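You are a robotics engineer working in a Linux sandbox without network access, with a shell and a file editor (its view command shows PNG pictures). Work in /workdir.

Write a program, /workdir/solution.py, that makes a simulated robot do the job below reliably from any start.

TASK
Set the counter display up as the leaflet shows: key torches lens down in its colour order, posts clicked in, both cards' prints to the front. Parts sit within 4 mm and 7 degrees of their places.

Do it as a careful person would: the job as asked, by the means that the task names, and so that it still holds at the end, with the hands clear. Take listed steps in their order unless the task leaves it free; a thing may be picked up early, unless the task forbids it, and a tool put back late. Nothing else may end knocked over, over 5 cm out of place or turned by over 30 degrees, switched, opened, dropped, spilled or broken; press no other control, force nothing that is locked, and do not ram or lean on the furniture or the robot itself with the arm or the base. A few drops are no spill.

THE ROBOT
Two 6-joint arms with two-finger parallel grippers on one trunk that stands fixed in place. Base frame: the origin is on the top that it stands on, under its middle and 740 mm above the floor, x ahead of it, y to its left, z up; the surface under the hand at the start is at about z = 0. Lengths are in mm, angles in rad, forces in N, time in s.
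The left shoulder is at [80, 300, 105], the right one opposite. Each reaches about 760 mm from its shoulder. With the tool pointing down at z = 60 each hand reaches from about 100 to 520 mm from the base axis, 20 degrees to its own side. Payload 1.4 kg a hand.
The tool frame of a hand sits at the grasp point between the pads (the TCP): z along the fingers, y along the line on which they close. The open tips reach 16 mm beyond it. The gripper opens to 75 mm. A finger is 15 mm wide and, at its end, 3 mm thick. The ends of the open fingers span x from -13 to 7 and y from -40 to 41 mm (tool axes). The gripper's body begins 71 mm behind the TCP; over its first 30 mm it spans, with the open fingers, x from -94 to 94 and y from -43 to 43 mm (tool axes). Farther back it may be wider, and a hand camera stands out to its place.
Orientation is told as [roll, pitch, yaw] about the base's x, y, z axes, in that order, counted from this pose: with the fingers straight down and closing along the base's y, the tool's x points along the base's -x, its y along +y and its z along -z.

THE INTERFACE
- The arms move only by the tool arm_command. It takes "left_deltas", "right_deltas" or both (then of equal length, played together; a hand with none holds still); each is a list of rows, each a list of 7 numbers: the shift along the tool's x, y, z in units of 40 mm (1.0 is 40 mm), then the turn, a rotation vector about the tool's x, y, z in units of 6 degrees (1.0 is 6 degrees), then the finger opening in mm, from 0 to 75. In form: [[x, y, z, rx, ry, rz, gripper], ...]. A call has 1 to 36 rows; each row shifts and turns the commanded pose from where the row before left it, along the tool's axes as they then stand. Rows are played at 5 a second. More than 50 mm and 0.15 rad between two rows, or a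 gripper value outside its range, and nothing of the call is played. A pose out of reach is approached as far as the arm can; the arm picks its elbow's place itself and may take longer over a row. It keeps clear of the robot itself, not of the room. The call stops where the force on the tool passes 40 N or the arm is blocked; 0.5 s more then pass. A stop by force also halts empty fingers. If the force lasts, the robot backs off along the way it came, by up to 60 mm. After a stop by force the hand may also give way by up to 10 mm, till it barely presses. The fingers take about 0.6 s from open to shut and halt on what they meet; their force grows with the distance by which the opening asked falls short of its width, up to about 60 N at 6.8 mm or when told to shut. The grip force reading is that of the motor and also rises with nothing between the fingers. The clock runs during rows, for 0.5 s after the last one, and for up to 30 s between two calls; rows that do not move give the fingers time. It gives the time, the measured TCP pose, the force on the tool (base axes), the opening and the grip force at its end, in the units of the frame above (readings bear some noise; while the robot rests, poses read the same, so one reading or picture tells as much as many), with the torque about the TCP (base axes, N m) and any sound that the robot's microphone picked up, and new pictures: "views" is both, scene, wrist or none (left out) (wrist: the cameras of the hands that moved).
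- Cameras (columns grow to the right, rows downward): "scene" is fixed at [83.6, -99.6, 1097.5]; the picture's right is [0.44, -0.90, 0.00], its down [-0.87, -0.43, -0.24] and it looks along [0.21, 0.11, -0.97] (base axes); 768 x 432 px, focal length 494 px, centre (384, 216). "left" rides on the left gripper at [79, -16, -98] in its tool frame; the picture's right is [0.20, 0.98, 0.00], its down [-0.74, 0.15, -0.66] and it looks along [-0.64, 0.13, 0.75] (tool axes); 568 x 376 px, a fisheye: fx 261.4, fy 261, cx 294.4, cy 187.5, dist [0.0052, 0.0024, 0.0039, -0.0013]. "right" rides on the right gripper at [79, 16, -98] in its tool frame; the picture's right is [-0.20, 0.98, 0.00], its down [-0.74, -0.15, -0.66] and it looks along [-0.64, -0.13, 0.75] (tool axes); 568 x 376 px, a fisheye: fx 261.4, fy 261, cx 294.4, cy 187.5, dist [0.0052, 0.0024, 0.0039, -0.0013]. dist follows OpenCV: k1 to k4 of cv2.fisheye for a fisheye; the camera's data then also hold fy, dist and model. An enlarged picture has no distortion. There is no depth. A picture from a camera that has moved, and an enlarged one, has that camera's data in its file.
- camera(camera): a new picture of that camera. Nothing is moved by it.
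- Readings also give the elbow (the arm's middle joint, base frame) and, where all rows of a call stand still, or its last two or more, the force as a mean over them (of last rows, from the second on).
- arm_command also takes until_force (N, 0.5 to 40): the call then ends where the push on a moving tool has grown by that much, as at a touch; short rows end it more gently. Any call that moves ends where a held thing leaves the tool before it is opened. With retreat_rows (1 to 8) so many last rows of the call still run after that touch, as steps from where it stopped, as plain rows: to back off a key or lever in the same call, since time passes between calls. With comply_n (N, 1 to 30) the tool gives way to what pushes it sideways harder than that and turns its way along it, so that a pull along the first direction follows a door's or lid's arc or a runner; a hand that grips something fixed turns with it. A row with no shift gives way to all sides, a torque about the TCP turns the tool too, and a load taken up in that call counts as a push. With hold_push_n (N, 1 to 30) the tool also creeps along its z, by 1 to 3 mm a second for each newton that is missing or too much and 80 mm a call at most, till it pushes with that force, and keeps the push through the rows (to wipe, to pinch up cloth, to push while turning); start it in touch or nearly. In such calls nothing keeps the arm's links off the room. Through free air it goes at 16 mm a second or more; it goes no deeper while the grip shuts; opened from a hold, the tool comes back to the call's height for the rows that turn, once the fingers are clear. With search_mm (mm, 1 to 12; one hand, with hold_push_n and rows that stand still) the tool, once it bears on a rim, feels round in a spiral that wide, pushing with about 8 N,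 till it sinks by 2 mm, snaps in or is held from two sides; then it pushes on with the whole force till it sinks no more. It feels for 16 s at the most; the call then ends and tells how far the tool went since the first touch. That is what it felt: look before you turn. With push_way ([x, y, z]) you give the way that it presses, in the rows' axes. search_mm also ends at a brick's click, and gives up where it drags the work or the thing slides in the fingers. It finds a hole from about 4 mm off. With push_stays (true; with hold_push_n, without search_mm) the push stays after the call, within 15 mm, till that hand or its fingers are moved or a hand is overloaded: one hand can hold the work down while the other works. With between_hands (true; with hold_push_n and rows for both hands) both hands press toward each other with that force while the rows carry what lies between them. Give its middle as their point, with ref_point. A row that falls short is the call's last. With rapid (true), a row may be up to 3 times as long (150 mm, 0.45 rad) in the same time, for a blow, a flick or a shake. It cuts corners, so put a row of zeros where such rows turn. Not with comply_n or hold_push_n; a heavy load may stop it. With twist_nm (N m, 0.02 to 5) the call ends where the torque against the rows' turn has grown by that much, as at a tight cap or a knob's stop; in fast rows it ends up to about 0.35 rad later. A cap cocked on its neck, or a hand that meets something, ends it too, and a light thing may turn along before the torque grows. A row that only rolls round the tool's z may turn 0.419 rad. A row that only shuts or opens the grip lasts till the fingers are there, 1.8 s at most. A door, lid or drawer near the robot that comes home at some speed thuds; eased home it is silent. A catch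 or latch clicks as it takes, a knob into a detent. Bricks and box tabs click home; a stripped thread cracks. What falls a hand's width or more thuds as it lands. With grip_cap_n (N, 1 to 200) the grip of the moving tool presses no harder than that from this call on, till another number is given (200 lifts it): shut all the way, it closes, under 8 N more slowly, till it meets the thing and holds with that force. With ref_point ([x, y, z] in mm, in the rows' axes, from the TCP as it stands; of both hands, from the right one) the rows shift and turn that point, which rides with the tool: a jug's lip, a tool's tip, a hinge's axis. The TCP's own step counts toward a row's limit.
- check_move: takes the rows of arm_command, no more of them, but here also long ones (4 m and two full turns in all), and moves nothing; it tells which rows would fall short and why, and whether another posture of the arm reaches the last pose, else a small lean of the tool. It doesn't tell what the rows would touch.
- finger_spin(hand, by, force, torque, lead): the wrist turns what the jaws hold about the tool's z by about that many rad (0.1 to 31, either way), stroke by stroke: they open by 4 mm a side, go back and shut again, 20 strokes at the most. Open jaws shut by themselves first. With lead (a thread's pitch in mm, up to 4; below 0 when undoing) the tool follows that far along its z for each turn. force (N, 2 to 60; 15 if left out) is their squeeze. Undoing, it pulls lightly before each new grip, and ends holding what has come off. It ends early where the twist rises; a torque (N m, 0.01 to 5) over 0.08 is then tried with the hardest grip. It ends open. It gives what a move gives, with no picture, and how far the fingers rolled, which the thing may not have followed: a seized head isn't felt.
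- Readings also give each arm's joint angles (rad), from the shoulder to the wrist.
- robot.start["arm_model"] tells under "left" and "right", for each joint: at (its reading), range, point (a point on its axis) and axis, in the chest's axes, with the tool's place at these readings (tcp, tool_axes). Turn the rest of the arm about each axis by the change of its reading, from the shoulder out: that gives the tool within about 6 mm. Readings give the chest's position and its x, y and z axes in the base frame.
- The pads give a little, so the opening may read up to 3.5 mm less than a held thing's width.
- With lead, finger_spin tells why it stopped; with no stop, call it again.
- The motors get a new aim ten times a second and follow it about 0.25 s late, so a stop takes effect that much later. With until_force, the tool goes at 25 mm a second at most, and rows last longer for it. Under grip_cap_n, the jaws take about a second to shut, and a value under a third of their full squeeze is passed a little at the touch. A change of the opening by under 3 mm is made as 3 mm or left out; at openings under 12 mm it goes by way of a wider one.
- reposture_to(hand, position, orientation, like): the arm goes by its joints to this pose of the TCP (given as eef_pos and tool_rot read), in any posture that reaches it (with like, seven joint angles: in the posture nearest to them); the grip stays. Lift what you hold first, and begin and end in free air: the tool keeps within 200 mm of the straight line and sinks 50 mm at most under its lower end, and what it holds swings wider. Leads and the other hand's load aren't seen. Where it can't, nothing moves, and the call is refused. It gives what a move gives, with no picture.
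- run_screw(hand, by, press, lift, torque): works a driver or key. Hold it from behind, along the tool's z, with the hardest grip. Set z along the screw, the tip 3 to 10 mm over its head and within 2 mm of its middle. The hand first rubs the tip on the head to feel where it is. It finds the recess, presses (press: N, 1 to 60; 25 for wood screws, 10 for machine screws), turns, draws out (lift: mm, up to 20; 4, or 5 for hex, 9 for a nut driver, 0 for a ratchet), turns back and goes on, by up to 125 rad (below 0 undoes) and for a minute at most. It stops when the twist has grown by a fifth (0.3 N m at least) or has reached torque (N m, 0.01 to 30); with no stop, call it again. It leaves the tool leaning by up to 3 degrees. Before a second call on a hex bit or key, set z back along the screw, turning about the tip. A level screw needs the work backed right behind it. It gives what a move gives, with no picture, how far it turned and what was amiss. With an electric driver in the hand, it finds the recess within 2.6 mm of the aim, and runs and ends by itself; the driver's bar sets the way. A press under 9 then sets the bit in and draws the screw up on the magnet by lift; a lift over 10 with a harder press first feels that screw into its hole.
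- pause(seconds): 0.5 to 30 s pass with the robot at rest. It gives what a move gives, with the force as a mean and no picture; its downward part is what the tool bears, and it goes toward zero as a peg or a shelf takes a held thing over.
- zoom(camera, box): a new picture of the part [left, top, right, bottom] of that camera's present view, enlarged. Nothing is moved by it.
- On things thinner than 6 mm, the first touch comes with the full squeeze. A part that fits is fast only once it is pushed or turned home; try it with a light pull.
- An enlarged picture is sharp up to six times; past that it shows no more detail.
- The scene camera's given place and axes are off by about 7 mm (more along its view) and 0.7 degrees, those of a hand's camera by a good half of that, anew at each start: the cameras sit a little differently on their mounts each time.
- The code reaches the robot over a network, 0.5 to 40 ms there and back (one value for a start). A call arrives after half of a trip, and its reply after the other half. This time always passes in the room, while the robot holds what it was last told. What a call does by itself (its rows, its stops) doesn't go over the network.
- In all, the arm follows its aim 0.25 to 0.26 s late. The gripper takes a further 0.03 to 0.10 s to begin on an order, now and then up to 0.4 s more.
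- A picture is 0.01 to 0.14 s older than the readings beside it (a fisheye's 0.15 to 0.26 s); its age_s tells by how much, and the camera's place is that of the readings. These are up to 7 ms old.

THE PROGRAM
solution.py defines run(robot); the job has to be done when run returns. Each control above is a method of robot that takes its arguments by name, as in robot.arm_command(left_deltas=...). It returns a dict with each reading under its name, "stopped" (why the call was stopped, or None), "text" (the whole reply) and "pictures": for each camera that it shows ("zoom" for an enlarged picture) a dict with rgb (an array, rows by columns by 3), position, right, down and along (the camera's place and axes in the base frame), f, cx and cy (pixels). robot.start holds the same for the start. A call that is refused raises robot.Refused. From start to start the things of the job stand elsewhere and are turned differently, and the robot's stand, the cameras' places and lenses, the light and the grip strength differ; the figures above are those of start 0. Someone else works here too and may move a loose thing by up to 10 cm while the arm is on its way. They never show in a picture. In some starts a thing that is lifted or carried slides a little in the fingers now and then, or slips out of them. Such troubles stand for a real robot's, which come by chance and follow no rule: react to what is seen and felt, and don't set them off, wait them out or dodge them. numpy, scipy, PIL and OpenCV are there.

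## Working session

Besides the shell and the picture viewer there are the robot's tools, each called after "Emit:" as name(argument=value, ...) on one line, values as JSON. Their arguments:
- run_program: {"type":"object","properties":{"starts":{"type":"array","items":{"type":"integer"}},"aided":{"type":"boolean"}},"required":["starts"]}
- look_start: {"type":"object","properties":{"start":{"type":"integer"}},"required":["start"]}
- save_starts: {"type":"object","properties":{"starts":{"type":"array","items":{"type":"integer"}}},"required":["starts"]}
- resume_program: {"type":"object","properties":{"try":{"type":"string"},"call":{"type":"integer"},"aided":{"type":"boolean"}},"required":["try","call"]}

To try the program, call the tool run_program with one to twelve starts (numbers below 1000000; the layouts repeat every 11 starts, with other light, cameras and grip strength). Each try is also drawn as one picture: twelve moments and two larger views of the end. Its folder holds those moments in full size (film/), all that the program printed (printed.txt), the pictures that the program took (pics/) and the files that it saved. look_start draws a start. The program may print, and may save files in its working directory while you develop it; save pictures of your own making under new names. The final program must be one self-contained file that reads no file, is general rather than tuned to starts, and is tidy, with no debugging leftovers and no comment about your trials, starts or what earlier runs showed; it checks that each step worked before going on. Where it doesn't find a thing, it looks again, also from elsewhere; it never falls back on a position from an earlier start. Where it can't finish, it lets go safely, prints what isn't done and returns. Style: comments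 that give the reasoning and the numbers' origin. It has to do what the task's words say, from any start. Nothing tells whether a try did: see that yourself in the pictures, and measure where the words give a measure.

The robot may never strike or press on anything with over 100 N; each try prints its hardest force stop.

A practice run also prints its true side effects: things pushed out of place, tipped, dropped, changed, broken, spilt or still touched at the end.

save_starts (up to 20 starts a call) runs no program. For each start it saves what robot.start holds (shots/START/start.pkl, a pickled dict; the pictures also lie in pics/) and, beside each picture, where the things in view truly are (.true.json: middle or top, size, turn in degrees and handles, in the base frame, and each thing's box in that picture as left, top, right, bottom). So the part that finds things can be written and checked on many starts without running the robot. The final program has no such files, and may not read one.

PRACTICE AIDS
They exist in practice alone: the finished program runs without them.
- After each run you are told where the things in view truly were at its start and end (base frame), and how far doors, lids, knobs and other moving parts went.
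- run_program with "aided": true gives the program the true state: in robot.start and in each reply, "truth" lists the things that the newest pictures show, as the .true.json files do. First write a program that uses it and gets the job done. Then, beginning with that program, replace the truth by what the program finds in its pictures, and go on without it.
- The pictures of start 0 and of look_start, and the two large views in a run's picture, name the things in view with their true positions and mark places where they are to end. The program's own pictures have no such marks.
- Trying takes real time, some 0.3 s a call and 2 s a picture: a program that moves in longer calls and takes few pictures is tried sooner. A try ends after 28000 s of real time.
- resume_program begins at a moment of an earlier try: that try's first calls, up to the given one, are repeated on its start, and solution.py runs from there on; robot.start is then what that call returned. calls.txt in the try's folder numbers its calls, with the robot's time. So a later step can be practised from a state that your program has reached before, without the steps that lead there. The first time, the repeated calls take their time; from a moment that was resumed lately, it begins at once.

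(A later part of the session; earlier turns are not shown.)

```bash
cd /workdir && cat src/e_fit.py
```

```text
# ----------------------------------------------------------------------------
# Fitting shapes to the edges in pictures
# ----------------------------------------------------------------------------
NAMES = list(COLOURS)
LOG_COLOURS = np.log(np.array(list(COLOURS.values())) + 12.0)
# The share of a thing's edges that has to be met in a picture. Where it truly is, 0.8 or more are as a rule;
# where it is not, under 0.5, and under 0.3 of a smooth thing's.
GOOD_MATCH = 0.6


class Fixture:
    """A shape that is fast on a frame, or in the room."""

    def __init__(self, shape, local, parent=None):
        self.shape, self.local, self.parent = shape, local, parent

    @property
    def pose(self):
        return self.local if self.parent is None else self.parent.pose @ self.local

    def twists(self):
        return self.parent.twists()


class Eye:
    """A pinhole camera: its frame (z along the view), its focal length and centre in pixels."""

    def __init__(self, camera, f, centre):
        self.camera, self.f, self.centre = camera, f, centre

    def pixels(self, points):
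        c = apply(inv(self.camera.pose), points)
        return c[..., :2] / np.maximum(c[..., 2:], 1.0) * self.f + self.centre

    def rays(self, pixels):
        xy = (np.asarray(pixels, float) - self.centre) / self.f
        return np.concatenate([xy, np.ones_like(xy[..., :1])], -1) @ self.camera.pose[:3, :3].T

    def on_level(self, pixels, z):
        eye, rays = self.camera.pose[:3, 3], self.rays(pixels)
        return eye + rays * (z - eye[2]) / np.minimum(rays[..., 2:], -1e-6)

    def cast(self, pixels, things):
        """What the model shows at these pixels: depth, thing (-1 for the table), normal and colour."""
        C, rays = self.camera.pose, self.rays(pixels)
        depth = np.minimum(-C[2, 3] / np.minimum(rays[:, 2], -1e-6), 1e4) + 3
        owner, colour, normal = np.full(len(rays), -1), np.zeros(len(rays), int), np.tile(Z, (len(rays), 1))
        for i, thing in enumerate(things):
            T, shape = thing.pose, thing.shape
            seen = apply(inv(C) @ T, shape.corners)
            # A camera does not see its own housing.
            if seen[:, 2].max() < 1 or norm(seen, axis=1).min() < 30:
                continue
            uv = seen[:, :2] / np.maximum(seen[:, 2:], 0.01) * self.f + self.centre
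            near = np.flatnonzero(((pixels >= uv.min(0)) & (pixels <= uv.max(0))).all(1))
            if not len(near):
                continue
            low, high = np.minimum.reduceat(uv, shape.first), np.maximum.reduceat(uv, shape.first)
            u, v = pixels[near].T
            within = (u >= low[:, :1]) & (u <= high[:, :1]) & (v >= low[:, 1:]) & (v <= high[:, 1:])
            eye, local = apply(inv(T), C[:3, 3]), rays[near] @ T[:3, :3]
            for p in np.flatnonzero(within.any(1)):
                piece, k = shape.pieces[p], np.flatnonzero(within[p])
                slope = local[k] @ piece.planes[:, :3].T + 1e-12
                t = -(piece.planes[:, :3] @ eye + piece.planes[:, 3]) / slope
                enters = np.where(slope < 0, t, -np.inf)
                first, k = enters.max(1), near[k]
                hit = (first < np.where(slope > 0, t, np.inf).min(1)) & (first > 0) & (first < depth[k])
                k = k[hit]
                depth[k], owner[k], colour[k] = first[hit], i, NAMES.index(piece.colour)
                normal[k] = piece.planes[enters[hit].argmax(1), :3] @ T[:3, :3].T
        return depth, owner, normal, colour


class View(Eye):
    """An enlarged picture, which has no distortion, and all that may show in it."""

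    def __init__(self, picture, camera, scene, tint=0.0):
        # The centre is told from the picture's corner, pixels are counted from their middle.
        super().__init__(camera, picture["f"], np.array([picture["cx"], picture["cy"]]) - 0.5)
        self.rgb, self.scene, self.tint = picture["rgb"], scene, tint
        self.size = np.array(self.rgb.shape[1::-1])
        # In logarithms an edge on the dark base counts as much as one on a white step.
        self.log = np.log(cv2.GaussianBlur(self.rgb.astype(np.float32), (0, 0), 0.7) + 12)

    def holds(self, pixels, margin=0):
        return ((pixels >= margin) & (pixels <= self.size - 1 - margin)).all(-1)

    def sample(self, pixels):
        p = pixels.astype(np.float32)
        return cv2.remap(self.log, p[..., 0], p[..., 1], cv2.INTER_LINEAR, borderMode=cv2.BORDER_REPLICATE)


class Marks:
    """Points on the edges of a thing that a view should show, with the contrast expected across each."""

    def __init__(self, view, thing, outline=False, count=300):
        self.view, self.thing = view, thing
        shape, T = thing.shape, thing.pose
        facing = shape.faces[..., :3] @ apply(inv(T), view.camera.pose[:3, 3]) + shape.faces[..., 3] > 0
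        sharp = (shape.faces[:, 0, :3] * shape.faces[:, 1, :3]).sum(1) < np.cos(24 * DEG)
        edges = shape.edges[(facing[:, 0] != facing[:, 1]) | (facing[:, 0] & sharp)]
        ends = view.pixels(apply(T, shape.corners))[edges]
        length = np.minimum(norm(ends[:, 1] - ends[:, 0], axis=1), 2000)
        along = np.cumsum(length)
        at = np.arange(1.0, length.sum(), max(2.0, length.sum() / (20 * count)))
        k = np.searchsorted(along, at)
        edges, t = edges[k], ((along[k] - at) / length[k])[:, None]
        across = unit(ends[k, 1] - ends[k, 0])[:, ::-1] * [1, -1]
        points = shape.corners[edges[:, 0]] * t + shape.corners[edges[:, 1]] * (1 - t)
        depth = apply(inv(view.camera.pose) @ T, points)[:, 2]
        uv = view.pixels(apply(T, points))
        k = np.flatnonzero(view.holds(uv, 4) & (depth > 20))
        k = k[::max(1, len(k) // (3 * count))]
        # An edge shows where the two rays beside it meet different surfaces and nothing lies before it.
        scene = [thing] + [other for other in view.scene if other is not thing]
        beside = np.vstack([uv[k] - 0.4 * across[k], uv[k] + 0.4 * across[k]])
        (d0, d1), (o0, o1), (n0, n1), (c0, c1) = (np.split(a, 2) for a in view.cast(beside, scene))
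        limit = depth[k] * (1 - 3 / view.f) - 0.4
        shows = ((d0 > limit) & ((d1 > limit) & (o0 == 0) | (o1 == 0))) | ((d1 > limit) & (o0 == 0))
        crease = ((n0 * n1).sum(1) < np.cos(24 * DEG)) & (not (outline or shape.smooth))
        keep = np.flatnonzero(shows & ((c0 != c1) | crease))
        keep = keep[::max(1, round(len(keep) / count))]
        # Light comes from above: an upright face is about two thirds as bright as a level one.
        contrast, k = (LOG_COLOURS[c1] - LOG_COLOURS[c0] + 0.4 * (n1[:, 2:] - n0[:, 2:]))[keep], k[keep]
        # Shadows upset the brightness, so it is left aside where the hue changes enough.
        brightness = contrast.mean(1, keepdims=True)
        hue = contrast - brightness
        self.contrast = hue + brightness / (1 + (norm(hue, axis=1, keepdims=True) / 0.35) ** 4)
        self.hued, self.crease = norm(hue, axis=1, keepdims=True) > 0.3, (c0 == c1)[keep, None]
        self.points, self.across, self.scale = points[k], across[k], depth[k] / view.f
        self.target, self.weight = uv[k], np.zeros(len(k))

    def __len__(self):
        return len(self.points)

    def search(self, reach):
        """Finds the picture's edge for each point, within reach (mm) across the model's edge."""
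        view = self.view
        uv = view.pixels(apply(self.thing.pose, self.points))
        reach = np.clip(reach / self.scale, 2.0, 90)[:, None]
        steps = np.arange(-np.ceil(reach.max()) - 2, np.ceil(reach.max()) + 2.1, 0.5)
        line = uv[:, None] + steps[:, None] * self.across[:, None]
        side = self.across[:, None, ::-1] * [1, -1]
        profile = sum(view.sample(line + s * side) for s in (-1.5, 0, 1.5)) / 3
        rise, steps = profile[:, 4:] - profile[:, :-4], steps[2:-2]
        expected = norm(self.contrast, axis=1, keepdims=True)
        strength = np.where((expected > 0.45) | self.hued, (rise * unit(self.contrast)[:, None]).sum(2), norm(rise, axis=2))
        # In the hand's shadow a crease is faint, and either face may be the brighter one.
        strength = np.maximum(strength, 0.5 * self.crease * norm(rise, axis=2))
        # Contrast beyond what is expected earns nothing, so a foreign edge nearby does not win by it.
        score = np.minimum(strength, 0.5 * np.maximum(expected, 0.4)) * np.exp(-(steps / reach) ** 2)
        peak = (strength >= np.roll(strength, 1, 1)) & (strength > np.roll(strength, -1, 1))
        score *= peak & (np.abs(steps) <= reach) & view.holds(line[:, 2:-2], 1)
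        best, i = np.clip(score.argmax(1), 1, len(steps) - 2), np.arange(len(uv))
        a, b, c = strength[i, best - 1], strength[i, best], strength[i, best + 1]
        offset = steps[best] + np.clip(0.25 * (c - a) / np.maximum(2 * b - a - c, 1e-6), -0.3, 0.3)
        self.target = uv + offset[:, None] * self.across
        grain = np.minimum(3 / np.exp(profile[i, best + 2].mean(1)), 0.04)
        self.weight = (score[i, best] > 0) * np.clip((b - grain - 0.08 * (expected * ~self.crease)[:, 0]) / (2 * grain), 0, 1)

    def projection(self):
        """The points' pixels, and how those move with a twist of the thing (points x 2 x 6)."""
        C, points = self.view.camera.pose, apply(self.thing.pose, self.points)
        c = apply(inv(C), points)
        xy = c[:, :2] / c[:, 2:]
        g = (C[:3, :2].T - xy[:, :, None] * C[:3, 2]) * self.view.f / c[:, 2:, None]
        return xy * self.view.f + self.view.centre, np.concatenate([g, np.cross(points[:, None], g)], 2)

    def misses(self):
        uv, J = self.projection()
        return ((uv - self.target) * self.across).sum(1), (J * self.across[:, :, None]).sum(1)

    def equations(self, width):
        """The normal equations for the twist; points more than width (mm) off their edge count little."""
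        miss, J = self.misses()
        w = self.weight / (1 + (miss / (0.4 + width / self.scale)) ** 2) ** 2
        # A point is good to half a pixel and 0.25 mm, but neighbours err alike: all count as 25 at the most.
        w *= min(1, 25 / len(self)) / (0.25 + (0.25 / self.scale) ** 2)
        return J.T @ (J * w[:, None]), J.T @ (w * miss)

    def agreement(self):
        """For each point: does it lie on an edge of the picture?"""
        return (self.weight > 0.3) & (np.abs(self.misses()[0]) < 0.8 + (0.7 if self.thing.shape.smooth else 0.4) / self.scale)


class Fit:
    """The belief's errors that bring some things onto a view's edges. The belief takes them only on accept."""

    def __init__(self, view, things, covariance):
        self.view, self.things, self.P = view, things, covariance
        self.belief = view.camera.belief
        self.start = self.x = self.belief.x.copy()
        self.marks, self.match, self.surprise = [], 0.0, 0.0

    def mark(self, outline, count):
        self.marks = [m for m in (Marks(self.view, thing, outline, count) for thing in self.things) if len(m) > 5]
        # A part in its seat, beside others of its colour, may show little but its creases.
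        if outline and sum(map(len, self.marks)) < 30:
            return self.mark(False, count)
        if self.marks:
            self.A = np.vstack([m.thing.twists() - self.view.camera.twists() for m in self.marks])
        return bool(self.marks)

    def update(self, P):
        """The Kalman step from the start, under the covariance P: new errors, new covariance's loss, gain."""
        PA = P @ self.A.T
        S = self.A @ PA
        K = inv(np.eye(len(S)) + self.H @ S)
        return self.start + PA @ (K @ self.pull), (PA, K), self.pull @ S @ K @ self.pull

    def refine(self, x, reaches, count=300):
        """Wide searches use only edges between colours, which cannot be mistaken for a rib beside them."""
        self.belief.x, self.match = x.copy(), 0.0
        for reach in reaches:
            if not self.mark(reach > 1.6, count):
                break
            for widths in ((0.6, 0.3), (0.3, 0.2)):
                for m in self.marks:
                    m.search(reach)
                for width in widths:
                    H, g = zip(*[m.equations(width * reach) for m in self.marks])
                    self.H = block_diag(*H)
                    self.pull = self.H @ self.A @ (self.belief.x - self.start) - np.concatenate(g)
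                    self.belief.x, (_, K), _ = self.update(self.P)
        else:
            hits = np.concatenate([m.agreement() for m in self.marks])
            across = np.vstack([m.across for m in self.marks])
            # A long part that has slid along itself still meets its long edges, so the worst direction counts.
            missed = np.linalg.eigvals(inv(across.T @ across + 5 * np.eye(2)) @ across[~hits].T @ across[~hits]).real.max()
            self.match = min(hits.sum() / (len(hits) + 6), 1.1 - missed)
            self.surprise = (K @ self.pull) @ self.A @ (self.belief.x - self.start)
        self.x, self.belief.x = self.belief.x, self.start.copy()
        return self.worth

    @property
    def worth(self):
        return self.match - 0.004 * self.surprise

    def seek(self, tries=4):
        """Tries a grid over what the covariance allows, and refines the best few of its points."""
        if not self.mark(True, 120):
            return self
        uv, J = zip(*[m.projection() for m in self.marks])
        uv, scale = np.vstack(uv), np.concatenate([m.scale for m in self.marks])
        root = np.linalg.cholesky(self.P + np.diag(1e-6 * np.diag(self.P) + 1e-14))
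        J = np.concatenate([j @ a for j, a in zip(J, np.split(self.A @ root, len(J)))])
        # Only a few mixtures of the errors move the picture much; the grid runs along those.
        _, size, modes = np.linalg.svd((J * scale[:, None, None]).reshape(-1, len(root)), full_matrices=False)
        size, modes = np.maximum(size[:6] / np.sqrt(len(uv)), 1e-6), modes[:6]
        pitch = max(1.5, 1.5 * np.median(scale))
        while np.prod(2 * np.floor(2.6 * size / pitch) + 1) > 20000:
            pitch *= 1.1
        grid = np.array(list(itertools.product(*[np.arange(-(2.6 * s // pitch), 2.6 * s // pitch + 1) * pitch / s for s in size])))
        grid, J = grid[norm(grid, axis=1) < 3], J @ modes.T
        less = max(1.0, 0.4 * pitch / np.median(scale))
        small = cv2.resize(self.view.log, None, fx=1 / less, fy=1 / less, interpolation=cv2.INTER_AREA)
        slope = np.concatenate(np.gradient(cv2.GaussianBlur(small, (0, 0), 1.5), axis=(1, 0)), 2) * 1.5 * np.sqrt(2 * np.pi)
        slope = np.pad(slope, ((1, 1), (1, 1), (0, 0)))
        contrast, across = (np.vstack([getattr(m, key) for m in self.marks]) for key in ("contrast", "across"))
        want = contrast / np.maximum(0.6 * (contrast ** 2).sum(1, keepdims=True), 0.05)
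        want = (across[:, :, None] * want[:, None]).reshape(-1, 6).astype(np.float32)
        score = -0.004 * (grid ** 2).sum(1)
        for part in np.array_split(np.arange(len(grid)), 1 + len(grid) // 1000):
            at = ((uv + np.tensordot(grid[part], J, (1, 2)) + 0.5) / less + 1).astype(int)
            seen = slope[at[..., 1].clip(0, len(slope) - 1), at[..., 0].clip(0, slope.shape[1] - 1)]
            score[part] += np.einsum("gpc,pc->gp", seen, want).clip(-0.3, 1).mean(1)
        reaches = [r for r in (2 * pitch, pitch) if r > 2.5] + [2.5, 1.5, 0.8]
        best = (self.refine(self.start, reaches, 150), self.x)
        for _ in range(tries):
            if best[0] > 0.85 or not np.isfinite(score.max()):
                break
            step = grid[score.argmax()]
            score[norm((grid - step) * size, axis=1) < 2.1 * pitch] = -np.inf
            worth = self.refine(self.start + root @ (step @ modes), reaches, 150)
            if worth > best[0]:
                best = (worth, self.x)
        self.refine(best[1], (1.2, 0.7))
        return self

    def accept(self):
        """Keeps the result. Things are taken to have stayed put unless the picture speaks against it."""
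        belief = self.belief
        stayed = self.update(self.P)[2] - self.update(belief.P)[2] < 16
        P = belief.P if stayed else self.P
        belief.x, (PA, K), _ = self.update(P)
        P = P - PA @ K @ self.H @ PA.T
        belief.P = (P + P.T) / 2
        return stayed
```

```bash
cd /workdir && cat src/f_find.py dev/mk.py dev/hooks.py dev/x_all.py dev/snap.py tmp/tf.py
```

```text
# ----------------------------------------------------------------------------
# Finding things by their colours
# ----------------------------------------------------------------------------
def likeness():
    """How well a colour that is seen (column) bears out the one expected (row); the last is "hidden"."""
    table = np.pad(2 * np.eye(len(NAMES), dtype=np.float32) - 1, (0, 1))
    for a, b, worth in (("white", "grey", 0.9), ("navy", "black", 0.5), ("navy", "blue", 0.3), ("grey", "black", -0.3)):
        table[NAMES.index(a), NAMES.index(b)] = table[NAMES.index(b), NAMES.index(a)] = worth
    # Purple in the shade reads as navy, and a gloss on any colour as white or as the table's.
    table[NAMES.index("purple"), NAMES.index("navy")] = 0.3
    table[[NAMES.index(name) for name in TORCH_COLOURS], NAMES.index("white")] = 0
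    # "print" stands for a busy drawing, which may show any colour but the table's.
    table[NAMES.index("print"), 1:-1] = 0.6
    table[NAMES.index("print"), [NAMES.index("navy"), NAMES.index("black")]] = 0
    return table


LIKENESS, HIDDEN = likeness(), len(NAMES)
TABLE_TOP = np.array([(-50, -1000), (690, 1000)])


def pixel_grid(low, high, step):
    return np.stack(np.meshgrid(*[np.arange(a, b + 0.01, step) for a, b in zip(low, high)]), -1)


def tint_of(view):
    """The camera's colour cast, from the bare table: the bluer half of what is not dark where it should lie."""
    pixels = pixel_grid((2, 2), view.size - 3, 6).reshape(-1, 2)
    x, y, _ = view.on_level(pixels, 0).T
    bare = (view.cast(pixels, view.scene)[1] < 0) & (x > 0) & (x < 520) & (y > -450) & (y < 800)
    if bare.sum() < 400:
        return None
    seen = view.sample(pixels[None, bare])[0]
    seen = seen[seen.mean(1) > np.percentile(seen.mean(1), 85) - 0.6]
    seen = seen[np.argsort(seen @ (-2, 1, 1))][len(seen) // 2:]
    return np.median(seen, 0) - LOG_COLOURS[0]


def colours_at(view, pixels):
    """The nearest of the known colours; light and shade change the brightness, so that counts little."""
    off = (view.sample(pixels) - view.tint)[..., None, :] - LOG_COLOURS[:NAMES.index("print")]
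    brightness = off.mean(-1, keepdims=True)
    return (((off - brightness) ** 2).sum(-1) + 0.1 * brightness[..., 0] ** 2).argmin(-1)


def new_colours(view, pixels, without):
    """The colours on a grid of pixels, but for those that show the robot or other known things."""
    others = [body for body in view.scene if body not in without]
    owner = view.cast(pixels.reshape(-1, 2), others)[1].reshape(pixels.shape[:2])
    hidden = ndimage.binary_dilation(owner >= 0) | ~view.holds(pixels)
    return np.where(hidden, HIDDEN, colours_at(view, pixels))


def blobs(view, kind, colours, pixels):
    """Spots on the table where a patch of the kind's colours has about its size."""
    mask = np.isin(colours, [NAMES.index(name) for name in kind.signs])
    labels, count = ndimage.label(ndimage.binary_closing(ndimage.uniform_filter(mask * 1.0, 3) > 0.4, iterations=2))
    sizes = np.sort(np.ptp(kind.sketch.box, axis=0))
    height = apply(kind.rests[0], kind.sketch.centre)[2]
    spots = []
    for k in range(1, count + 1):
        members = pixels[labels == k]
        spot = view.on_level(members.mean(0), height)
        depth = apply(inv(view.camera.pose), spot)[2]
        area = len(members) * ((pixels[0, 1, 0] - pixels[0, 0, 0]) * depth / view.f) ** 2
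        if 0.12 < area / (sizes[1] * sizes[2]) < 3.5 and (spot[:2] > TABLE_TOP[0]).all() and (spot[:2] < TABLE_TOP[1]).all():
            spots.append((area, spot))
    return [spot for _, spot in sorted(spots, key=lambda s: -s[0])]


def resting_poses(view, group, spot, turns=30):
    """Lays the group's rough shape over the colours round a spot, in every rest and turn: (score, pose, oddness), best first."""
    kind, to_first = group[0].kind, inv(group[0].pose)
    parts = [(thing.kind.sketch, to_first @ thing.pose) for thing in group]
    radius = norm(np.vstack([apply(T, shape.box) for shape, T in parts]) - kind.sketch.centre, axis=1).max()
    middle, signs = view.pixels(spot), [NAMES.index(name) for name in kind.signs]
    step = radius * view.f / apply(inv(view.camera.pose), spot)[2] / 18
    seen = new_colours(view, pixel_grid(middle - 31 * step, middle + 31 * step, step), group)
    window = pixel_grid(middle - 21 * step, middle + 21 * step, step)
    found = [(-1.0, shift(*spot), 0.0)]
    for k, rest in enumerate(kind.rests):
        centre = apply(rest, kind.sketch.centre)
        at = view.on_level(middle, centre[2])
        for yaw in np.arange(*(kind.yaws if k or len(kind.twins) == 1 else (0, 180)), 360 / turns) * DEG:
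            pose = on_table(*at[:2], yaw) @ shift(*-centre[:2]) @ rest
            shown = view.cast(window.reshape(-1, 2), [Fixture(shape, pose @ T) for shape, T in parts])[3].reshape(window.shape[:2])
            if np.isin(shown, signs).sum() < 10:
                continue
            # The thing's colours earn where they show, and its own colour costs just outside its outline.
            layers = [(LIKENESS[c][seen], shown == c) for c in np.unique(shown) if c]
            layers.append((-0.7 * np.isin(seen, signs), ndimage.binary_dilation(shown > 0, iterations=2) & (shown == 0)))
            score = sum(cv2.matchTemplate(np.float32(worth), np.float32(where), cv2.TM_CCORR) for worth, where in layers)
            _, best, _, place = cv2.minMaxLoc(score / ((shown > 0).sum() + 5))
            by = view.on_level(middle + (np.array(place) - 10) * step, centre[2]) - at
            found.append((best - kind.oddness[k], moved(pose, by), kind.oddness[k]))
    return sorted(found, key=lambda f: -f[0])


def colour_match(view, group):
    """How well the colours agree where the group should show, from -1 to 1; less if most of it is hidden."""
    sketches = [Fixture(thing.kind.sketch, thing.pose) for thing in group]
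    uv = view.pixels(np.vstack([apply(sketch.pose, sketch.shape.box) for sketch in sketches]))
    step = np.ptp(uv, axis=0).max() / 50
    pixels = pixel_grid(uv.min(0) - 4 * step, uv.max(0) + 4 * step, step)
    shown = view.cast(pixels.reshape(-1, 2), sketches)[3].reshape(pixels.shape[:2])
    seen = new_colours(view, pixels, group)
    spilt = np.isin(seen, [NAMES.index(name) for name in group[0].kind.signs]) & ndimage.binary_dilation(shown > 0, iterations=3)
    spilt &= ~ndimage.binary_dilation(shown > 0)
    inside = (shown > 0) & (seen != HIDDEN)
    return (LIKENESS[shown, seen][inside].sum() - 0.7 * spilt.sum()) / max(inside.sum(), 0.7 * (shown > 0).sum(), 1)


def recognise(view, group, spot):
    """Settles in a close view whether the group lies near the spot. If so, the belief takes it."""
    thing, belief, trials = group[0], group[0].belief, []
    poses = resting_poses(view, group, spot)
    for score, pose, oddness in poses:
        alike = [apart(pose @ twin, other)[1] < 28 * DEG for *_, other in trials for twin in thing.kind.twins]
        if score < max(0.2, poses[0][0] - 0.2) or any(alike) or len(trials) == 4:
            continue
        # The edges are sought close to where the colours are, but that tells nothing yet of the camera's place.
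        thing.put(pose, spread(100, 0.02, 0.02, 30), NUDGED)
        near = np.zeros_like(belief.P)
        near[thing.part, thing.part] = thing.covariance(spread(2.5 + np.ptp(thing.kind.sketch.box) / 70, 5, 1.5, 5))
        fit = Fit(view, group, belief.P.copy())
        worth = fit.refine(Fit(view, group, near).seek(3).x, (2.5, 1.5, 0.8)) - oddness / 2
        belief.x = fit.x.copy()
        colours = colour_match(view, group)
        belief.x = fit.start.copy()
        # In a clear view the right thing meets 0.65 of its edges or more; drawings and other things up to 0.55.
        trials.append((worth + 0.3 * colours + 0.5 * score, worth > 0.62 and colours > 0.3, fit.x, pose))
    _, thing.found, x, pose = max(trials, key=lambda trial: trial[0], default=(0, False, None, None))
    if thing.found:
        thing.put(pose, spread(100, 0.02, 0.02, 30), NUDGED)
        fit = Fit(view, group, belief.P)
        fit.refine(x, (0.8,))
        fit.accept()
    return thing.found


def colour_order(view, leaflet):
    """The torches' colours in the leaflet's panel, back row first and from the left; None if it can't be read."""
    ring = np.array([level(a) for a in range(0, 360, 20)])[:, (0, 2, 1)] @ LEAFLET_LEAN[:3, :3].T
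    points = LEAFLET_DISCS[:, None] + np.vstack([2.5 * ring, 4.5 * ring])
    seen = colours_at(view, view.pixels(apply(leaflet.pose, points)))
    shares = np.array([(seen == NAMES.index(name)).mean(1) for name in TORCH_COLOURS])
    order = [TORCH_COLOURS[k] for k in shares.argmax(0)]
    return order if shares.max(0).min() > 0.25 and sorted(order) == sorted(2 * TORCH_COLOURS) else None
"""python3 dev/mk.py STAGES [RESUME]: writes solution.py = sources + hooks + dev/x_all.py"""
import sys;sys.path.insert(0,'/workdir/dev')
from build import source
s=source();open('/workdir/dev/lib.py','w').write(s)
h=open('/workdir/dev/hooks.py').read()
open('/workdir/dev/libh.py','w').write(s+'\n\n'+h)
a=sys.argv[1:]
head='STAGES=list(%s)\nRESUME=%r\n'%(a[0] if a else 'range(16)','/workdir/runs/%s/state/%s.pkl'%(a[1],a[2]) if len(a)>1 else None)
open('/workdir/solution.py','w').write(s+'\n\n'+h+'\n\n'+head+open('/workdir/dev/x_all.py').read())
"""dev-only instrumentation, appended to the sources in practice runs"""
import builtins,pickle,time,sys,os,traceback
import warnings;warnings.filterwarnings('ignore',message='Gimbal')
np.set_printoptions(precision=2,suppress=True,linewidth=220)
class Dev:
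    n=0;calls=0;t=0;log=None;t0=time.time();truth=None;view=None;cell=None
def note(*a):
    if Dev.log is None: Dev.log=open('log.txt','w')
    Dev.log.write('[%d c%d %.0fs] '%(Dev.n,Dev.calls,time.time()-Dev.t0)+' '.join(str(v) for v in a)+'\n');Dev.log.flush()
def brief(T): return '(%.0f %.0f %.0f | %s)'%(*T[:3,3],' '.join('%.0f'%v for v in Rotation.from_matrix(T[:3,:3]).as_euler('xyz',degrees=True)))
class Wrapped:
    def __init__(s,robot): s.r=robot;s.start=robot.start;s.Refused=robot.Refused;Dev.truth=robot.start.get('truth');RESUME or pickle.dump(robot.start,open('start.pkl','wb'))
    def __getattr__(s,name):
        def f(**k):
            Dev.calls+=1;r=getattr(s.r,name)(**k);Dev.truth=r.get('truth') or Dev.truth
            if name=='zoom': Dev.picture=r['pictures']['zoom'];Dev.cam=k['camera']
            else:
                Dev.reply={a:b for a,b in r.items() if a not in('pictures','truth')}
                extra=[l for l in r['text'].split('\n') if not l.startswith(('time','left_','right_','chest','left joints','right joints'))]
                if extra or r['stopped']: note('  >>',name,r['stopped'],extra)
            return r
        return f
def overlay(view,marks,x=None):
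    b=view.camera.belief;x0=b.x
    if x is not None: b.x=x
    im=getattr(view,'im',None)
    if im is None: im=np.clip(view.rgb[:,:,::-1]*1.15,0,255).astype(np.uint8)
    for m in marks:
        for p,o in zip(m.projection()[0],m.agreement()): cv2.circle(im,tuple(np.round(p*16).astype(int).clip(-99999,99999)),14,(0,255,0) if o else (0,0,255),-1,cv2.LINE_AA,4)
    b.x=x0;view.im=im;return im
_vi=View.__init__
def _view_init(s,*a):
    _vi(s,*a);Dev.n+=1;s.n=Dev.n;Dev.view=s
View.__init__=_view_init
def snapshot(name=None):
    c=Dev.cell;os.makedirs('snap',exist_ok=True)
    d=dict(x=c.belief.x,P=c.belief.P.astype(np.float64),picture={k:v for k,v in Dev.picture.items() if k!='rgb'},png=cv2.imencode('.png',Dev.picture['rgb'])[1],cam=Dev.cam,truth=Dev.truth,
      things=[(t.name,t.found,t.home,t.slack,None if t.parent is None else (t.parent.side if isinstance(t.parent,Arm) else c.things.index(t.parent))) for t in c.things],
      hands={k:(h.q,h.levers,h.opening,h.camera.home,h.aim,None if h.held is None else c.things.index(h.held)) for k,h in c.hands.items()},scene=c.scene_camera.home,wall=c.side_wall,far_left=c.far_left,tints=c.tints)
    pickle.dump(d,open('snap/%s.pkl'%(name or '%03d'%Dev.n),'wb'))
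_cv=Cell.view
def _cell_view(s,*a,**k):
    v=_cv(s,*a,**k);Dev.cell=s;snapshot();return v
Cell.view=_cell_view
_seek=Fit.seek
def _fit_seek(s,*a,**k):
    r=_seek(s,*a,**k)
    if not getattr(Dev,'quiet',False):
        os.makedirs('look',exist_ok=True);im=overlay(s.view,s.marks,s.x);cv2.imwrite('look/%03d.jpg'%s.view.n,im)
        b=s.belief;before=[inv(s.view.camera.pose)@t.pose for t in s.things];x0=b.x;b.x=s.x;after=[inv(s.view.camera.pose)@t.pose for t in s.things];b.x=x0
        note('  fit',Dev.cam,getattr(s.things[0],'name','finger')+'+'*(len(s.things)-1),'match %.2f surprise %.0f n %d'%(s.match,s.surprise,sum(map(len,s.marks))),'moved',' '.join('%.1f/%.1f'%(apart(p,q)[0],apart(p,q)[1]/DEG) for p,q in zip(before[:1],after)))
    return r
Fit.seek=_fit_seek
_rec=recognise
def recognise(view,group,spot):
    Dev.quiet=True
    try: r=_rec(view,group,spot)
    finally: Dev.quiet=False
    f=Fit(view,group,view.camera.belief.P);f.refine(f.start,(.8,));os.makedirs('look',exist_ok=True);cv2.imwrite('look/%03d.jpg'%view.n,overlay(view,f.marks,f.x))
    note('  rec',Dev.cam,group[0].name,spot.round(),r,'match %.2f colour %.2f'%(f.match,colour_match(view,group)) if r else '',brief(group[0].pose) if r else '');return r
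TRUE={'base':'display base','post':'display post','cap':'post cap'}
def versus(t):
    n='key torch' if 'torch' in t.name else TRUE.get(t.name,t.name);c=[x for x in Dev.truth or [] if x['name']==n]
    if not c: return ''
    x=min(c,key=lambda x:norm(x['centre']-t.centre));y=np.arctan2(t.pose[1,0],t.pose[0,0])/DEG
    return 'vs truth %s'%(t.centre-x['centre']).round(1)+('' if 'torch' in n else ' yaw %.1f tilt %s'%((y-x['yaw']+180)%360-180,x['tilt']))

def _named():
    G=globals();N={}
    for k,v in G.items():
        if isinstance(v,type) and v.__module__==Belief.__module__: N['class',k]=v
    for v in list(G.values())+list(TORCHES.values()):
        if isinstance(v,Kind): N['kind',v.name]=v;N['shape',v.name]=v.shape
    return N
def save(name=None):
    c=Dev.cell;os.makedirs('state',exist_ok=True);ids={id(v):k for k,v in _named().items()};ids[id(c.robot)]=('robot',)
    class P(pickle.Pickler):
        def persistent_id(s,o): return ids.get(id(o))
    with open('state/%s.pkl'%(name or Dev.calls),'wb') as f: P(f).dump((c,Dev.n,Dev.calls,Dev.truth))
def restore(robot,path):
    N=_named();N['robot',]=robot
    class U(pickle.Unpickler):
        def persistent_load(s,k): return N[tuple(k)]
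    c,Dev.n,Dev.calls,Dev.truth=U(open(path,'rb')).load();Dev.cell=c;return c
def traced(cls,names):
    for name in names:
        def wrap(f,name=name):
            def g(s,*a,**k):
                def show(v): return v.side if isinstance(v,Arm) else v.name if isinstance(v,Thing) else ''
                note('>',name,*filter(None,map(show,(s,)+a)))
                try: r=f(s,*a,**k)
                except Trouble as e: note('<',name,'TROUBLE',e);raise
                if name in('lower',): note('<',name,r)
                return r
            return g
        setattr(cls,name,wrap(getattr(cls,name)))
traced(Worker,['take','grip','set_in','hand_over','lay_down','move','clear_away','lower','let_go','second_eye','press_home']);traced(Hand,['park'])
_ns=Plan.next_step
def _next(s,seat,*a,**k):
    r=_ns(s,seat,*a,**k);note('PLAN',s.thing.name,r[0].side,r[1],'cost %.1f'%s.cost,'at',brief(s.thing.pose),brief(r[2][0]) if r[1]=='take' else '');return r
Plan.next_step=_next
_gl=Hand.glide
def _glide(s,pose,*a,**k):
    r=_gl(s,pose,*a,**k);d=to_vector(inv(pose)@s.pose);note('    glide',s.side,brief(pose),'miss',(s.pose[:3,3]-pose[:3,3]).round(1),'%.1f'%(norm(d[3:])/DEG),'F',r[s.side+'_contact_force'],'open',s.opening);return r
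Hand.glide=_glide
_br=Worker.bring
def _bring(s,thing,seat):
    _br(s,thing,seat);d,a=seat.miss(thing);note('DONE',thing.name,'miss %.1f %.1f'%(d,a/DEG),versus(thing))
Worker.bring=_bring
for _n in('take','set_in','hand_over','lay_down'):
    def _w(f):
        def g(s,*a,**k):
            r=f(s,*a,**k);save();note('STATE',Dev.calls);return r
        return g
    setattr(Worker,_n,_w(getattr(Worker,_n)))
def run(robot):
    w=Wrapped(robot)
    try:
        if RESUME: c=restore(w,RESUME)
        else:
            c=Job(w);Dev.cell=c
            c.survey();c.read_leaflet();note(c.order)
            for t in c.things: note(t.name,t.known,brief(t.pose),versus(t))
            save();note('STATE',Dev.calls)
        if not any(t.seat and t.parent is not c.rack for t in c.things) and not any(h.held for h in c.hands.values()): c.place_base();save();note('STATE',Dev.calls)
        for k in STAGES: c.fill(*c.places[k])
        if STAGES[-1]==15: c.return_rack()
    except Exception: note(traceback.format_exc());print('exception')
    finally:
        for t in Dev.cell.things: note(t.name,t.known,brief(t.pose),versus(t))
        save('end')
"""load a snapshot of the belief with its picture"""
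import sys,os,re,pickle;sys.path.insert(0,'/workdir/dev')
import libh as L
from libh import *
from fake import Fake
def kinds(): 
    K={}
    for v in list(vars(L).values())+list(L.TORCHES.values()):
        if isinstance(v,L.Kind): K[v.name]=v
    return K
def load(path):
    d=pickle.load(open(path,'rb'));run=os.path.dirname(os.path.dirname(os.path.abspath(path)))
    f=run+'/start.pkl'
    if not os.path.exists(f): f='/workdir/shots/%s/start.pkl'%run.split('start')[-1]
    r=Fake(f,L);c=Cell(r);K=kinds();Dev.cell=c;Dev.truth=d['truth']
    for name,found,home,slack,parent in d['things']:
        t=c.add(K[name]);t.found,t.home,t.slack=found,home,slack
    for t,(*_,parent) in zip(c.things,d['things']): t.parent=c.hands[parent] if isinstance(parent,str) else None if parent is None else c.things[parent]
    c.belief.x,c.belief.P=d['x'],d['P'];c.scene_camera.home=d['scene'];c.side_wall=d['wall'];c.far_left=d.get('far_left');c.tints=d.get('tints',{})
    for k,(q,lev,op,cam,aim,held) in d['hands'].items():
        h=c.hands[k];h.q,h.levers,h.opening,h.camera.home,h.aim=q,lev,op,cam,aim;h.held=None if held is None else c.things[held]
        r.T[k]=h.reading(q);r.g[k]=op
    pic=dict(d['picture'],rgb=cv2.imdecode(d['png'],1));Dev.picture=pic;Dev.cam=d['cam']
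    return c,View(pic,c.scene_camera if d['cam']=='scene' else c.hands[d['cam']].camera,c.bodies(),c.tints.get(d['cam'],0.))
def true_pose(name,k=0):
    t=[t for t in Dev.truth if t['name']==name][k];return shift(*t['centre'][:2],t['foot_top_z'][0])@turn(z=t['yaw']*DEG)
import sys;sys.path.insert(0,'/workdir/dev')
from snap import *
import scipy.sparse as sp
names=[];th0=[];sig=[]
def par(n,v,s): names.append(n);th0.append(v);sig.append(s)
HEAD=((12.85,0),(12.6,7),(12.2,14),(11.3,18),(10.4,22))
for r,z in HEAD: par('hr%d'%z,r,.02 if z==0 else .7)
BODY=((9.9,-10,10.4,22),(10,-13.5,14.6,26),(10.5,-14.5,17,31),(11,-15,18.2,38),(11,-15,18.1,45),(10.3,-14.6,16.9,51),(8.3,-12.2,14.6,56),(6.2,-7.9,11.3,59.5),(2.8,-1.8,6.7,62.4))
for hx,f,b,z in BODY: par('hx%d'%z,hx,1);par('f%d'%z,f,1);par('b%d'%z,b,1)
for n,v,s in (('pow',2.3,.4),('bx',0,.5),('cw',5.6,1),('c0',22,1),('c1',59,1),('cx',0,1),('cs',0,.05),('cn',.82,.1),('cy',-17.7,1),('cq',2.6,1),('cl',-.024,.05),('cb',-12.4,1.5),('cz',.95,.04),('ct',0,.1),('lr',8.9,.7),('gr',10.3,.7),('cq2',0,1)): par(n,v,s)
th0=np.array(th0,float);sig=np.array(sig)
def corners(th):
    p=dict(zip(names,th))
    head=np.vstack([oval(p['hr%d'%z],-p['hr%d'%z],p['hr%d'%z],z,sides=24) for r,z in HEAD])
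    body=np.vstack([oval(p['hx%d'%z],p['f%d'%z],p['b%d'%z],z,p['pow'],24)+[p['bx']*(z-22)/20,0,0] for *_,z in BODY])
    rim=oval(1,p['c0'],p['c1'],0,3,24)[:,:2];m=40.5
    def X_(x,z): return x*p['cw']*(1+p['ct']*(z-m)/18)+p['cx']+p['cs']*(z-m)
    crank=[(X_(x,z),p['cb'],z) for x,z in rim]+[(X_(p['cn']*x,z),p['cy']+p['cq']*max(0,(z-m)/18.5)**2+p['cq2']*min(0,(z-m)/18.5)**2+p['cl']*(z-m),m+p['cz']*(z-m)) for x,z in rim]
    return [head,body,np.array(crank),np.vstack([oval(p['gr'],-p['gr'],p['gr'],z,sides=24) for z in (-.04,1)]),np.vstack([oval(p['lr'],-p['lr'],p['lr'],z,sides=24) for z in (-.08,1)])]
def shape(th,col): return Shape([Piece(c,k) for c,k in zip(corners(th),(col,col,'white','grey','white'))],True)
V=[]
for run,ns in (('015_start0',(25,26,28,64,65,66,67,68,69,70,72,74,75,76,77,78,79,80,81,82,84,85,87)),('016_start0',(88,89,99,100,101,102,103,105,106,107,108,110,111))):
    log=open('/workdir/runs/%s/log.txt'%run).read()
    for n in ns:
        c,v=load('/workdir/runs/%s/snap/%03d.pkl'%(run,n));nm=re.search(r'\[%d c\d+ \d+s\]   fit \w+ (\w+ torch)'%n,log)[1]
        t=min([t for t in c.things if t.name==nm],key=lambda t:norm(v.pixels(t.centre)-v.size/2)+norm(t.centre-v.camera.pose[:3,3]));v.n=n
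        V.append((c,v,t))
th=th0.copy()
for it in range(7):
    S={col:shape(th,col) for col in TORCH_COLOURS};H=np.diag(1/sig**2);g=(th-th0)/sig**2
    C0=np.vstack(corners(th));dC=np.stack([(np.vstack(corners(th+1e-3*e))-C0)/1e-3 for e in np.eye(len(th))],-1)
    ms=[]
    for c,v,t in V:
        t.shape=S[t.name.split()[0]]
        P=np.zeros_like(c.belief.P);P[t.part,t.part]=t.covariance(spread(3,3,4,4)) if it==0 else t.covariance(spread(1,1,2,2))
        f=Fit(v,[t],P)
        if it==0: f.seek()
        else: f.refine(f.start,(1.5,1.0))
        c.belief.x=f.x;m=Marks(v,t);m.search(1.5 if it<4 else 1.);miss,J=m.misses();ms.append(m.agreement().mean())
        # derivative by the shape: from the nearest model edge
        E=t.shape.edges;a,b=C0[E[:,0]],C0[E[:,1]];u=(((m.points[:,None]-a)*(b-a)).sum(2)/((b-a)**2).sum(1)).clip(0,1)
        k=norm(a+u[...,None]*(b-a)-m.points[:,None],axis=2).argmin(1);u=u[np.arange(len(k)),k][:,None,None]
        Js=np.einsum('pi,pik->pk',J[:,:3]@t.pose[:3,:3],dC[E[k,0]]*(1-u)+dC[E[k,1]]*u)
        w=m.weight/(1+(miss*m.scale/(.7 if it<4 else .4))**2)**2*min(1,40/len(m))/(.25+(.25/m.scale)**2)
        Jp=J@twist_map(t.pose);Hp=Jp.T@(Jp*w[:,None])+np.diag(1/spread(3,3,3,3)**2);B=Js.T@(Jp*w[:,None])
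        H+=Js.T@(Js*w[:,None])-B@inv(Hp)@B.T;g+=Js.T@(w*miss)-B@inv(Hp)@(Jp.T@(w*miss))
        if it==6: v.im=None;cv2.imwrite('look/t%03d.jpg'%v.n,overlay(v,[m]))
    th=th-inv(H)@g;print(it,np.mean(ms).round(3),np.min(ms).round(2),flush=True)
print(' '.join('%s=%.2f(%.2f)'%x for x in zip(names,th,np.sqrt(np.diag(inv(H))))));print(np.round(ms,2))
```

```bash
cd /workdir && grep -n "post" runs/017_start0/log.txt | cut -c1-170 | head -120; tail -5 runs/017_start0/calls.txt; cat tmp/crop.py tmp/show.py dev/tile.py
```

```text
412:[181 c531 492s] PLAN post right take cost 0.1 at (397 -267 6 | 0 0 -82) (0 -5 144 | 180 24 -90)
413:[181 c531 492s] > take right post
414:[181 c531 492s] > grip right post
418:[183 c535 499s]   fit right post match 0.93 surprise 1 n 321 moved 1.6/1.4
422:[184 c540 506s]   fit right post match 0.77 surprise 1 n 284 moved 7.5/3.5
424:[184 c540 506s] PLAN post right set in cost 0.0 at (390 -267 36 | -2 0 -82) 
427:[185 c543 519s]   fit right post match 0.84 surprise 1 n 272 moved 7.7/3.1
434:[186 c548 528s]   fit left post match 0.73 surprise 4 n 302 moved 7.2/3.1
435:[186 c548 528s]   fit left post match 0.79 surprise 1 n 346 moved 2.9/2.2
437:[187 c549 530s]   fit right post match 0.77 surprise 0 n 295 moved 0.6/0.9
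443:[188 c554 535s]   fit left post match 0.81 surprise 1 n 304 moved 8.1/3.8
445:[189 c555 537s]   fit right post match 0.72 surprise 1 n 287 moved 4.8/1.7
446:[189 c555 537s]   fit right post match 0.65 surprise 0 n 286 moved 5.0/1.3
460:[190 c566 553s]   fit left post match 0.83 surprise 1 n 318 moved 1.5/0.4
462:[191 c567 554s]   fit right post match 0.97 surprise 1 n 269 moved 0.5/0.4
464:[191 c567 554s] DONE post miss 1.4 0.4 vs truth [-215.5  193.4    4.6] yaw 99.5 tilt 0
465:[191 c567 554s] PLAN post right take cost 0.4 at (424 -464 6 | 0 0 -82) (-6 0 143 | 180 36 180)
466:[191 c567 554s] > take right post
467:[191 c567 554s] > grip right post
470:[192 c570 559s]   fit right post match 0.72 surprise 0 n 350 moved 0.7/0.4
471:[192 c570 560s]   fit right post match 0.77 surprise 0 n 349 moved 1.7/0.8
476:[193 c576 566s]   fit right post match 0.67 surprise 0 n 335 moved 2.7/0.9
477:[193 c576 566s]   fit right post match 0.72 surprise 1 n 264 moved 2.3/5.5
479:[193 c576 566s] PLAN post right set in cost 0.0 at (422 -462 38 | -0 1 -88) 
481:[194 c578 575s]   fit right post match 0.85 surprise 0 n 276 moved 1.7/0.6
487:[195 c582 582s]   fit left post match 0.83 surprise 0 n 277 moved 1.2/0.4
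490:[196 c583 584s]   fit right post match 0.80 surprise 0 n 289 moved 0.5/0.4
493:[197 c585 586s]   fit left post match 0.73 surprise 0 n 295 moved 0.5/0.3
496:[198 c586 588s]   fit right post match 0.82 surprise 0 n 284 moved 0.3/0.2
515:[199 c602 613s]   fit left post match 0.51 surprise 7 n 261 moved 15.0/3.2
516:[199 c602 613s]   fit left post match 0.72 surprise 1 n 359 moved 12.1/6.7
519:[200 c603 615s]   fit right post match 0.90 surprise 2 n 275 moved 5.9/2.3
522:[201 c605 618s]   fit left post match 0.84 surprise 1 n 304 moved 2.6/0.4
525:[202 c606 620s]   fit right post match 0.95 surprise 1 n 265 moved 2.9/0.4
542:[203 c620 640s]   fit left post match 0.66 surprise 0 n 322 moved 1.8/0.3
543:[203 c620 640s]   fit left post match 0.68 surprise 0 n 328 moved 2.8/1.4
545:[204 c621 642s]   fit right post match 0.85 surprise 1 n 289 moved 0.5/0.3
547:[204 c621 642s] DONE post miss 1.5 0.1 vs truth [-24.1 252.6   4.8] yaw 99.1 tilt 0
563:[204 c621 642s] post True (186 -71 11 | -0 -0 17) vs truth [-215.5  193.4    4.6] yaw 99.5 tilt 0
564:[204 c621 642s] post True (377 -11 11 | -0 -0 17) vs truth [-24.1 252.6   4.8] yaw 99.1 tilt 0
617 752.5 s arm_command
618 753.6 s arm_command
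619 755.5 s arm_command
620 755.5 s zoom
621 756.2 s zoom
"""crop.py RUN NAME x y z half n n n: enlarged crops round a point of a thing"""
import sys;sys.path.insert(0,'/workdir/dev')
from snap import *
Dev.quiet=True;run,nm=sys.argv[1:3];fs=[];p=np.array(sys.argv[3:6],float);h=float(sys.argv[6])
for n in map(int,sys.argv[7:]):
    c,v=load('/workdir/runs/%s/snap/%03d.pkl'%(run,n))
    t=min([t for t in c.things if nm in t.name and t.known],key=lambda t:norm(v.pixels(t.centre)-v.size/2)+norm(t.centre-v.camera.pose[:3,3])-1000*isinstance(t.parent,Arm))
    w=apply(t.pose,p);u=v.pixels(w);s=450/(2*h*v.f/apply(inv(v.camera.pose),w)[2])
    im=cv2.warpAffine(v.rgb[:,:,::-1],np.array([[s,0,225-s*u[0]],[0,s,225-s*u[1]]]),(450,450),flags=cv2.INTER_CUBIC)
    fs.append('look/c%03d.jpg'%n);cv2.imwrite(fs[-1],im)
os.system('python3 /workdir/dev/tile.py 4 450 '+' '.join(fs))
"""show.py RUN NAME n n n ...: refits the thing in each view and tiles the overlays"""
import sys;sys.path.insert(0,'/workdir/dev')
from snap import *
Dev.quiet=True;run,nm=sys.argv[1:3];fs=[]
for n in map(int,sys.argv[3:]):
    c,v=load('/workdir/runs/%s/snap/%03d.pkl'%(run,n))
    t=min([t for t in c.things if nm in t.name and t.known],key=lambda t:norm(v.pixels(t.centre)-v.size/2)+norm(t.centre-v.camera.pose[:3,3])-1000*isinstance(t.parent,Arm))
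    P=c.belief.P.copy();P[t.part,t.part]+=t.slack;f=Fit(v,[t],P).seek();print(n,'%.2f %.1f'%(f.match,f.surprise))
    fs.append('look/s%03d.jpg'%n);cv2.imwrite(fs[-1],overlay(v,f.marks,f.x))
os.system('python3 /workdir/dev/tile.py %d %d '%((3,600) if len(fs)<7 else (4,460))+' '.join(fs))
import sys,cv2,numpy as np
def tile(files,cols=3,out='/workdir/dev/v.png',w=None,label=True):
    ims=[cv2.imread(f) if isinstance(f,str) else f for f in files]
    if w: ims=[cv2.resize(i,(w,int(i.shape[0]*w/i.shape[1])),interpolation=cv2.INTER_AREA if w<i.shape[1] else cv2.INTER_CUBIC) for i in ims]
    W=max(i.shape[1] for i in ims);H=max(i.shape[0] for i in ims)
    rows=(len(ims)+cols-1)//cols
    M=np.zeros((rows*H,cols*W,3),np.uint8)
    for k,i in enumerate(ims):
        y,x=k//cols*H,k%cols*W
        M[y:y+i.shape[0],x:x+i.shape[1]]=i
        if label and isinstance(files[k],str): cv2.putText(M,files[k].split('/')[-1][:-4],(x+4,y+16),0,.5,(0,0,255),1)
    cv2.imwrite(out,M)
if __name__=='__main__':
    tile(sys.argv[3:],int(sys.argv[1]),w=int(sys.argv[2]))
```

```bash
cd /workdir/tmp && OMP_NUM_THREADS=1 python3 show.py 017_start0 post 183 184 185 186 187 188 189 190 191 193 197 200
```

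```text
183 0.92 2.1
184 0.77 1.1
185 0.84 0.7
186 0.76 1.9
187 0.80 0.3
188 0.77 0.8
189 0.72 0.6
190 0.87 0.6
191 0.97 0.4
193 0.67 0.2
197 0.73 0.1
200 0.90 1.6
```

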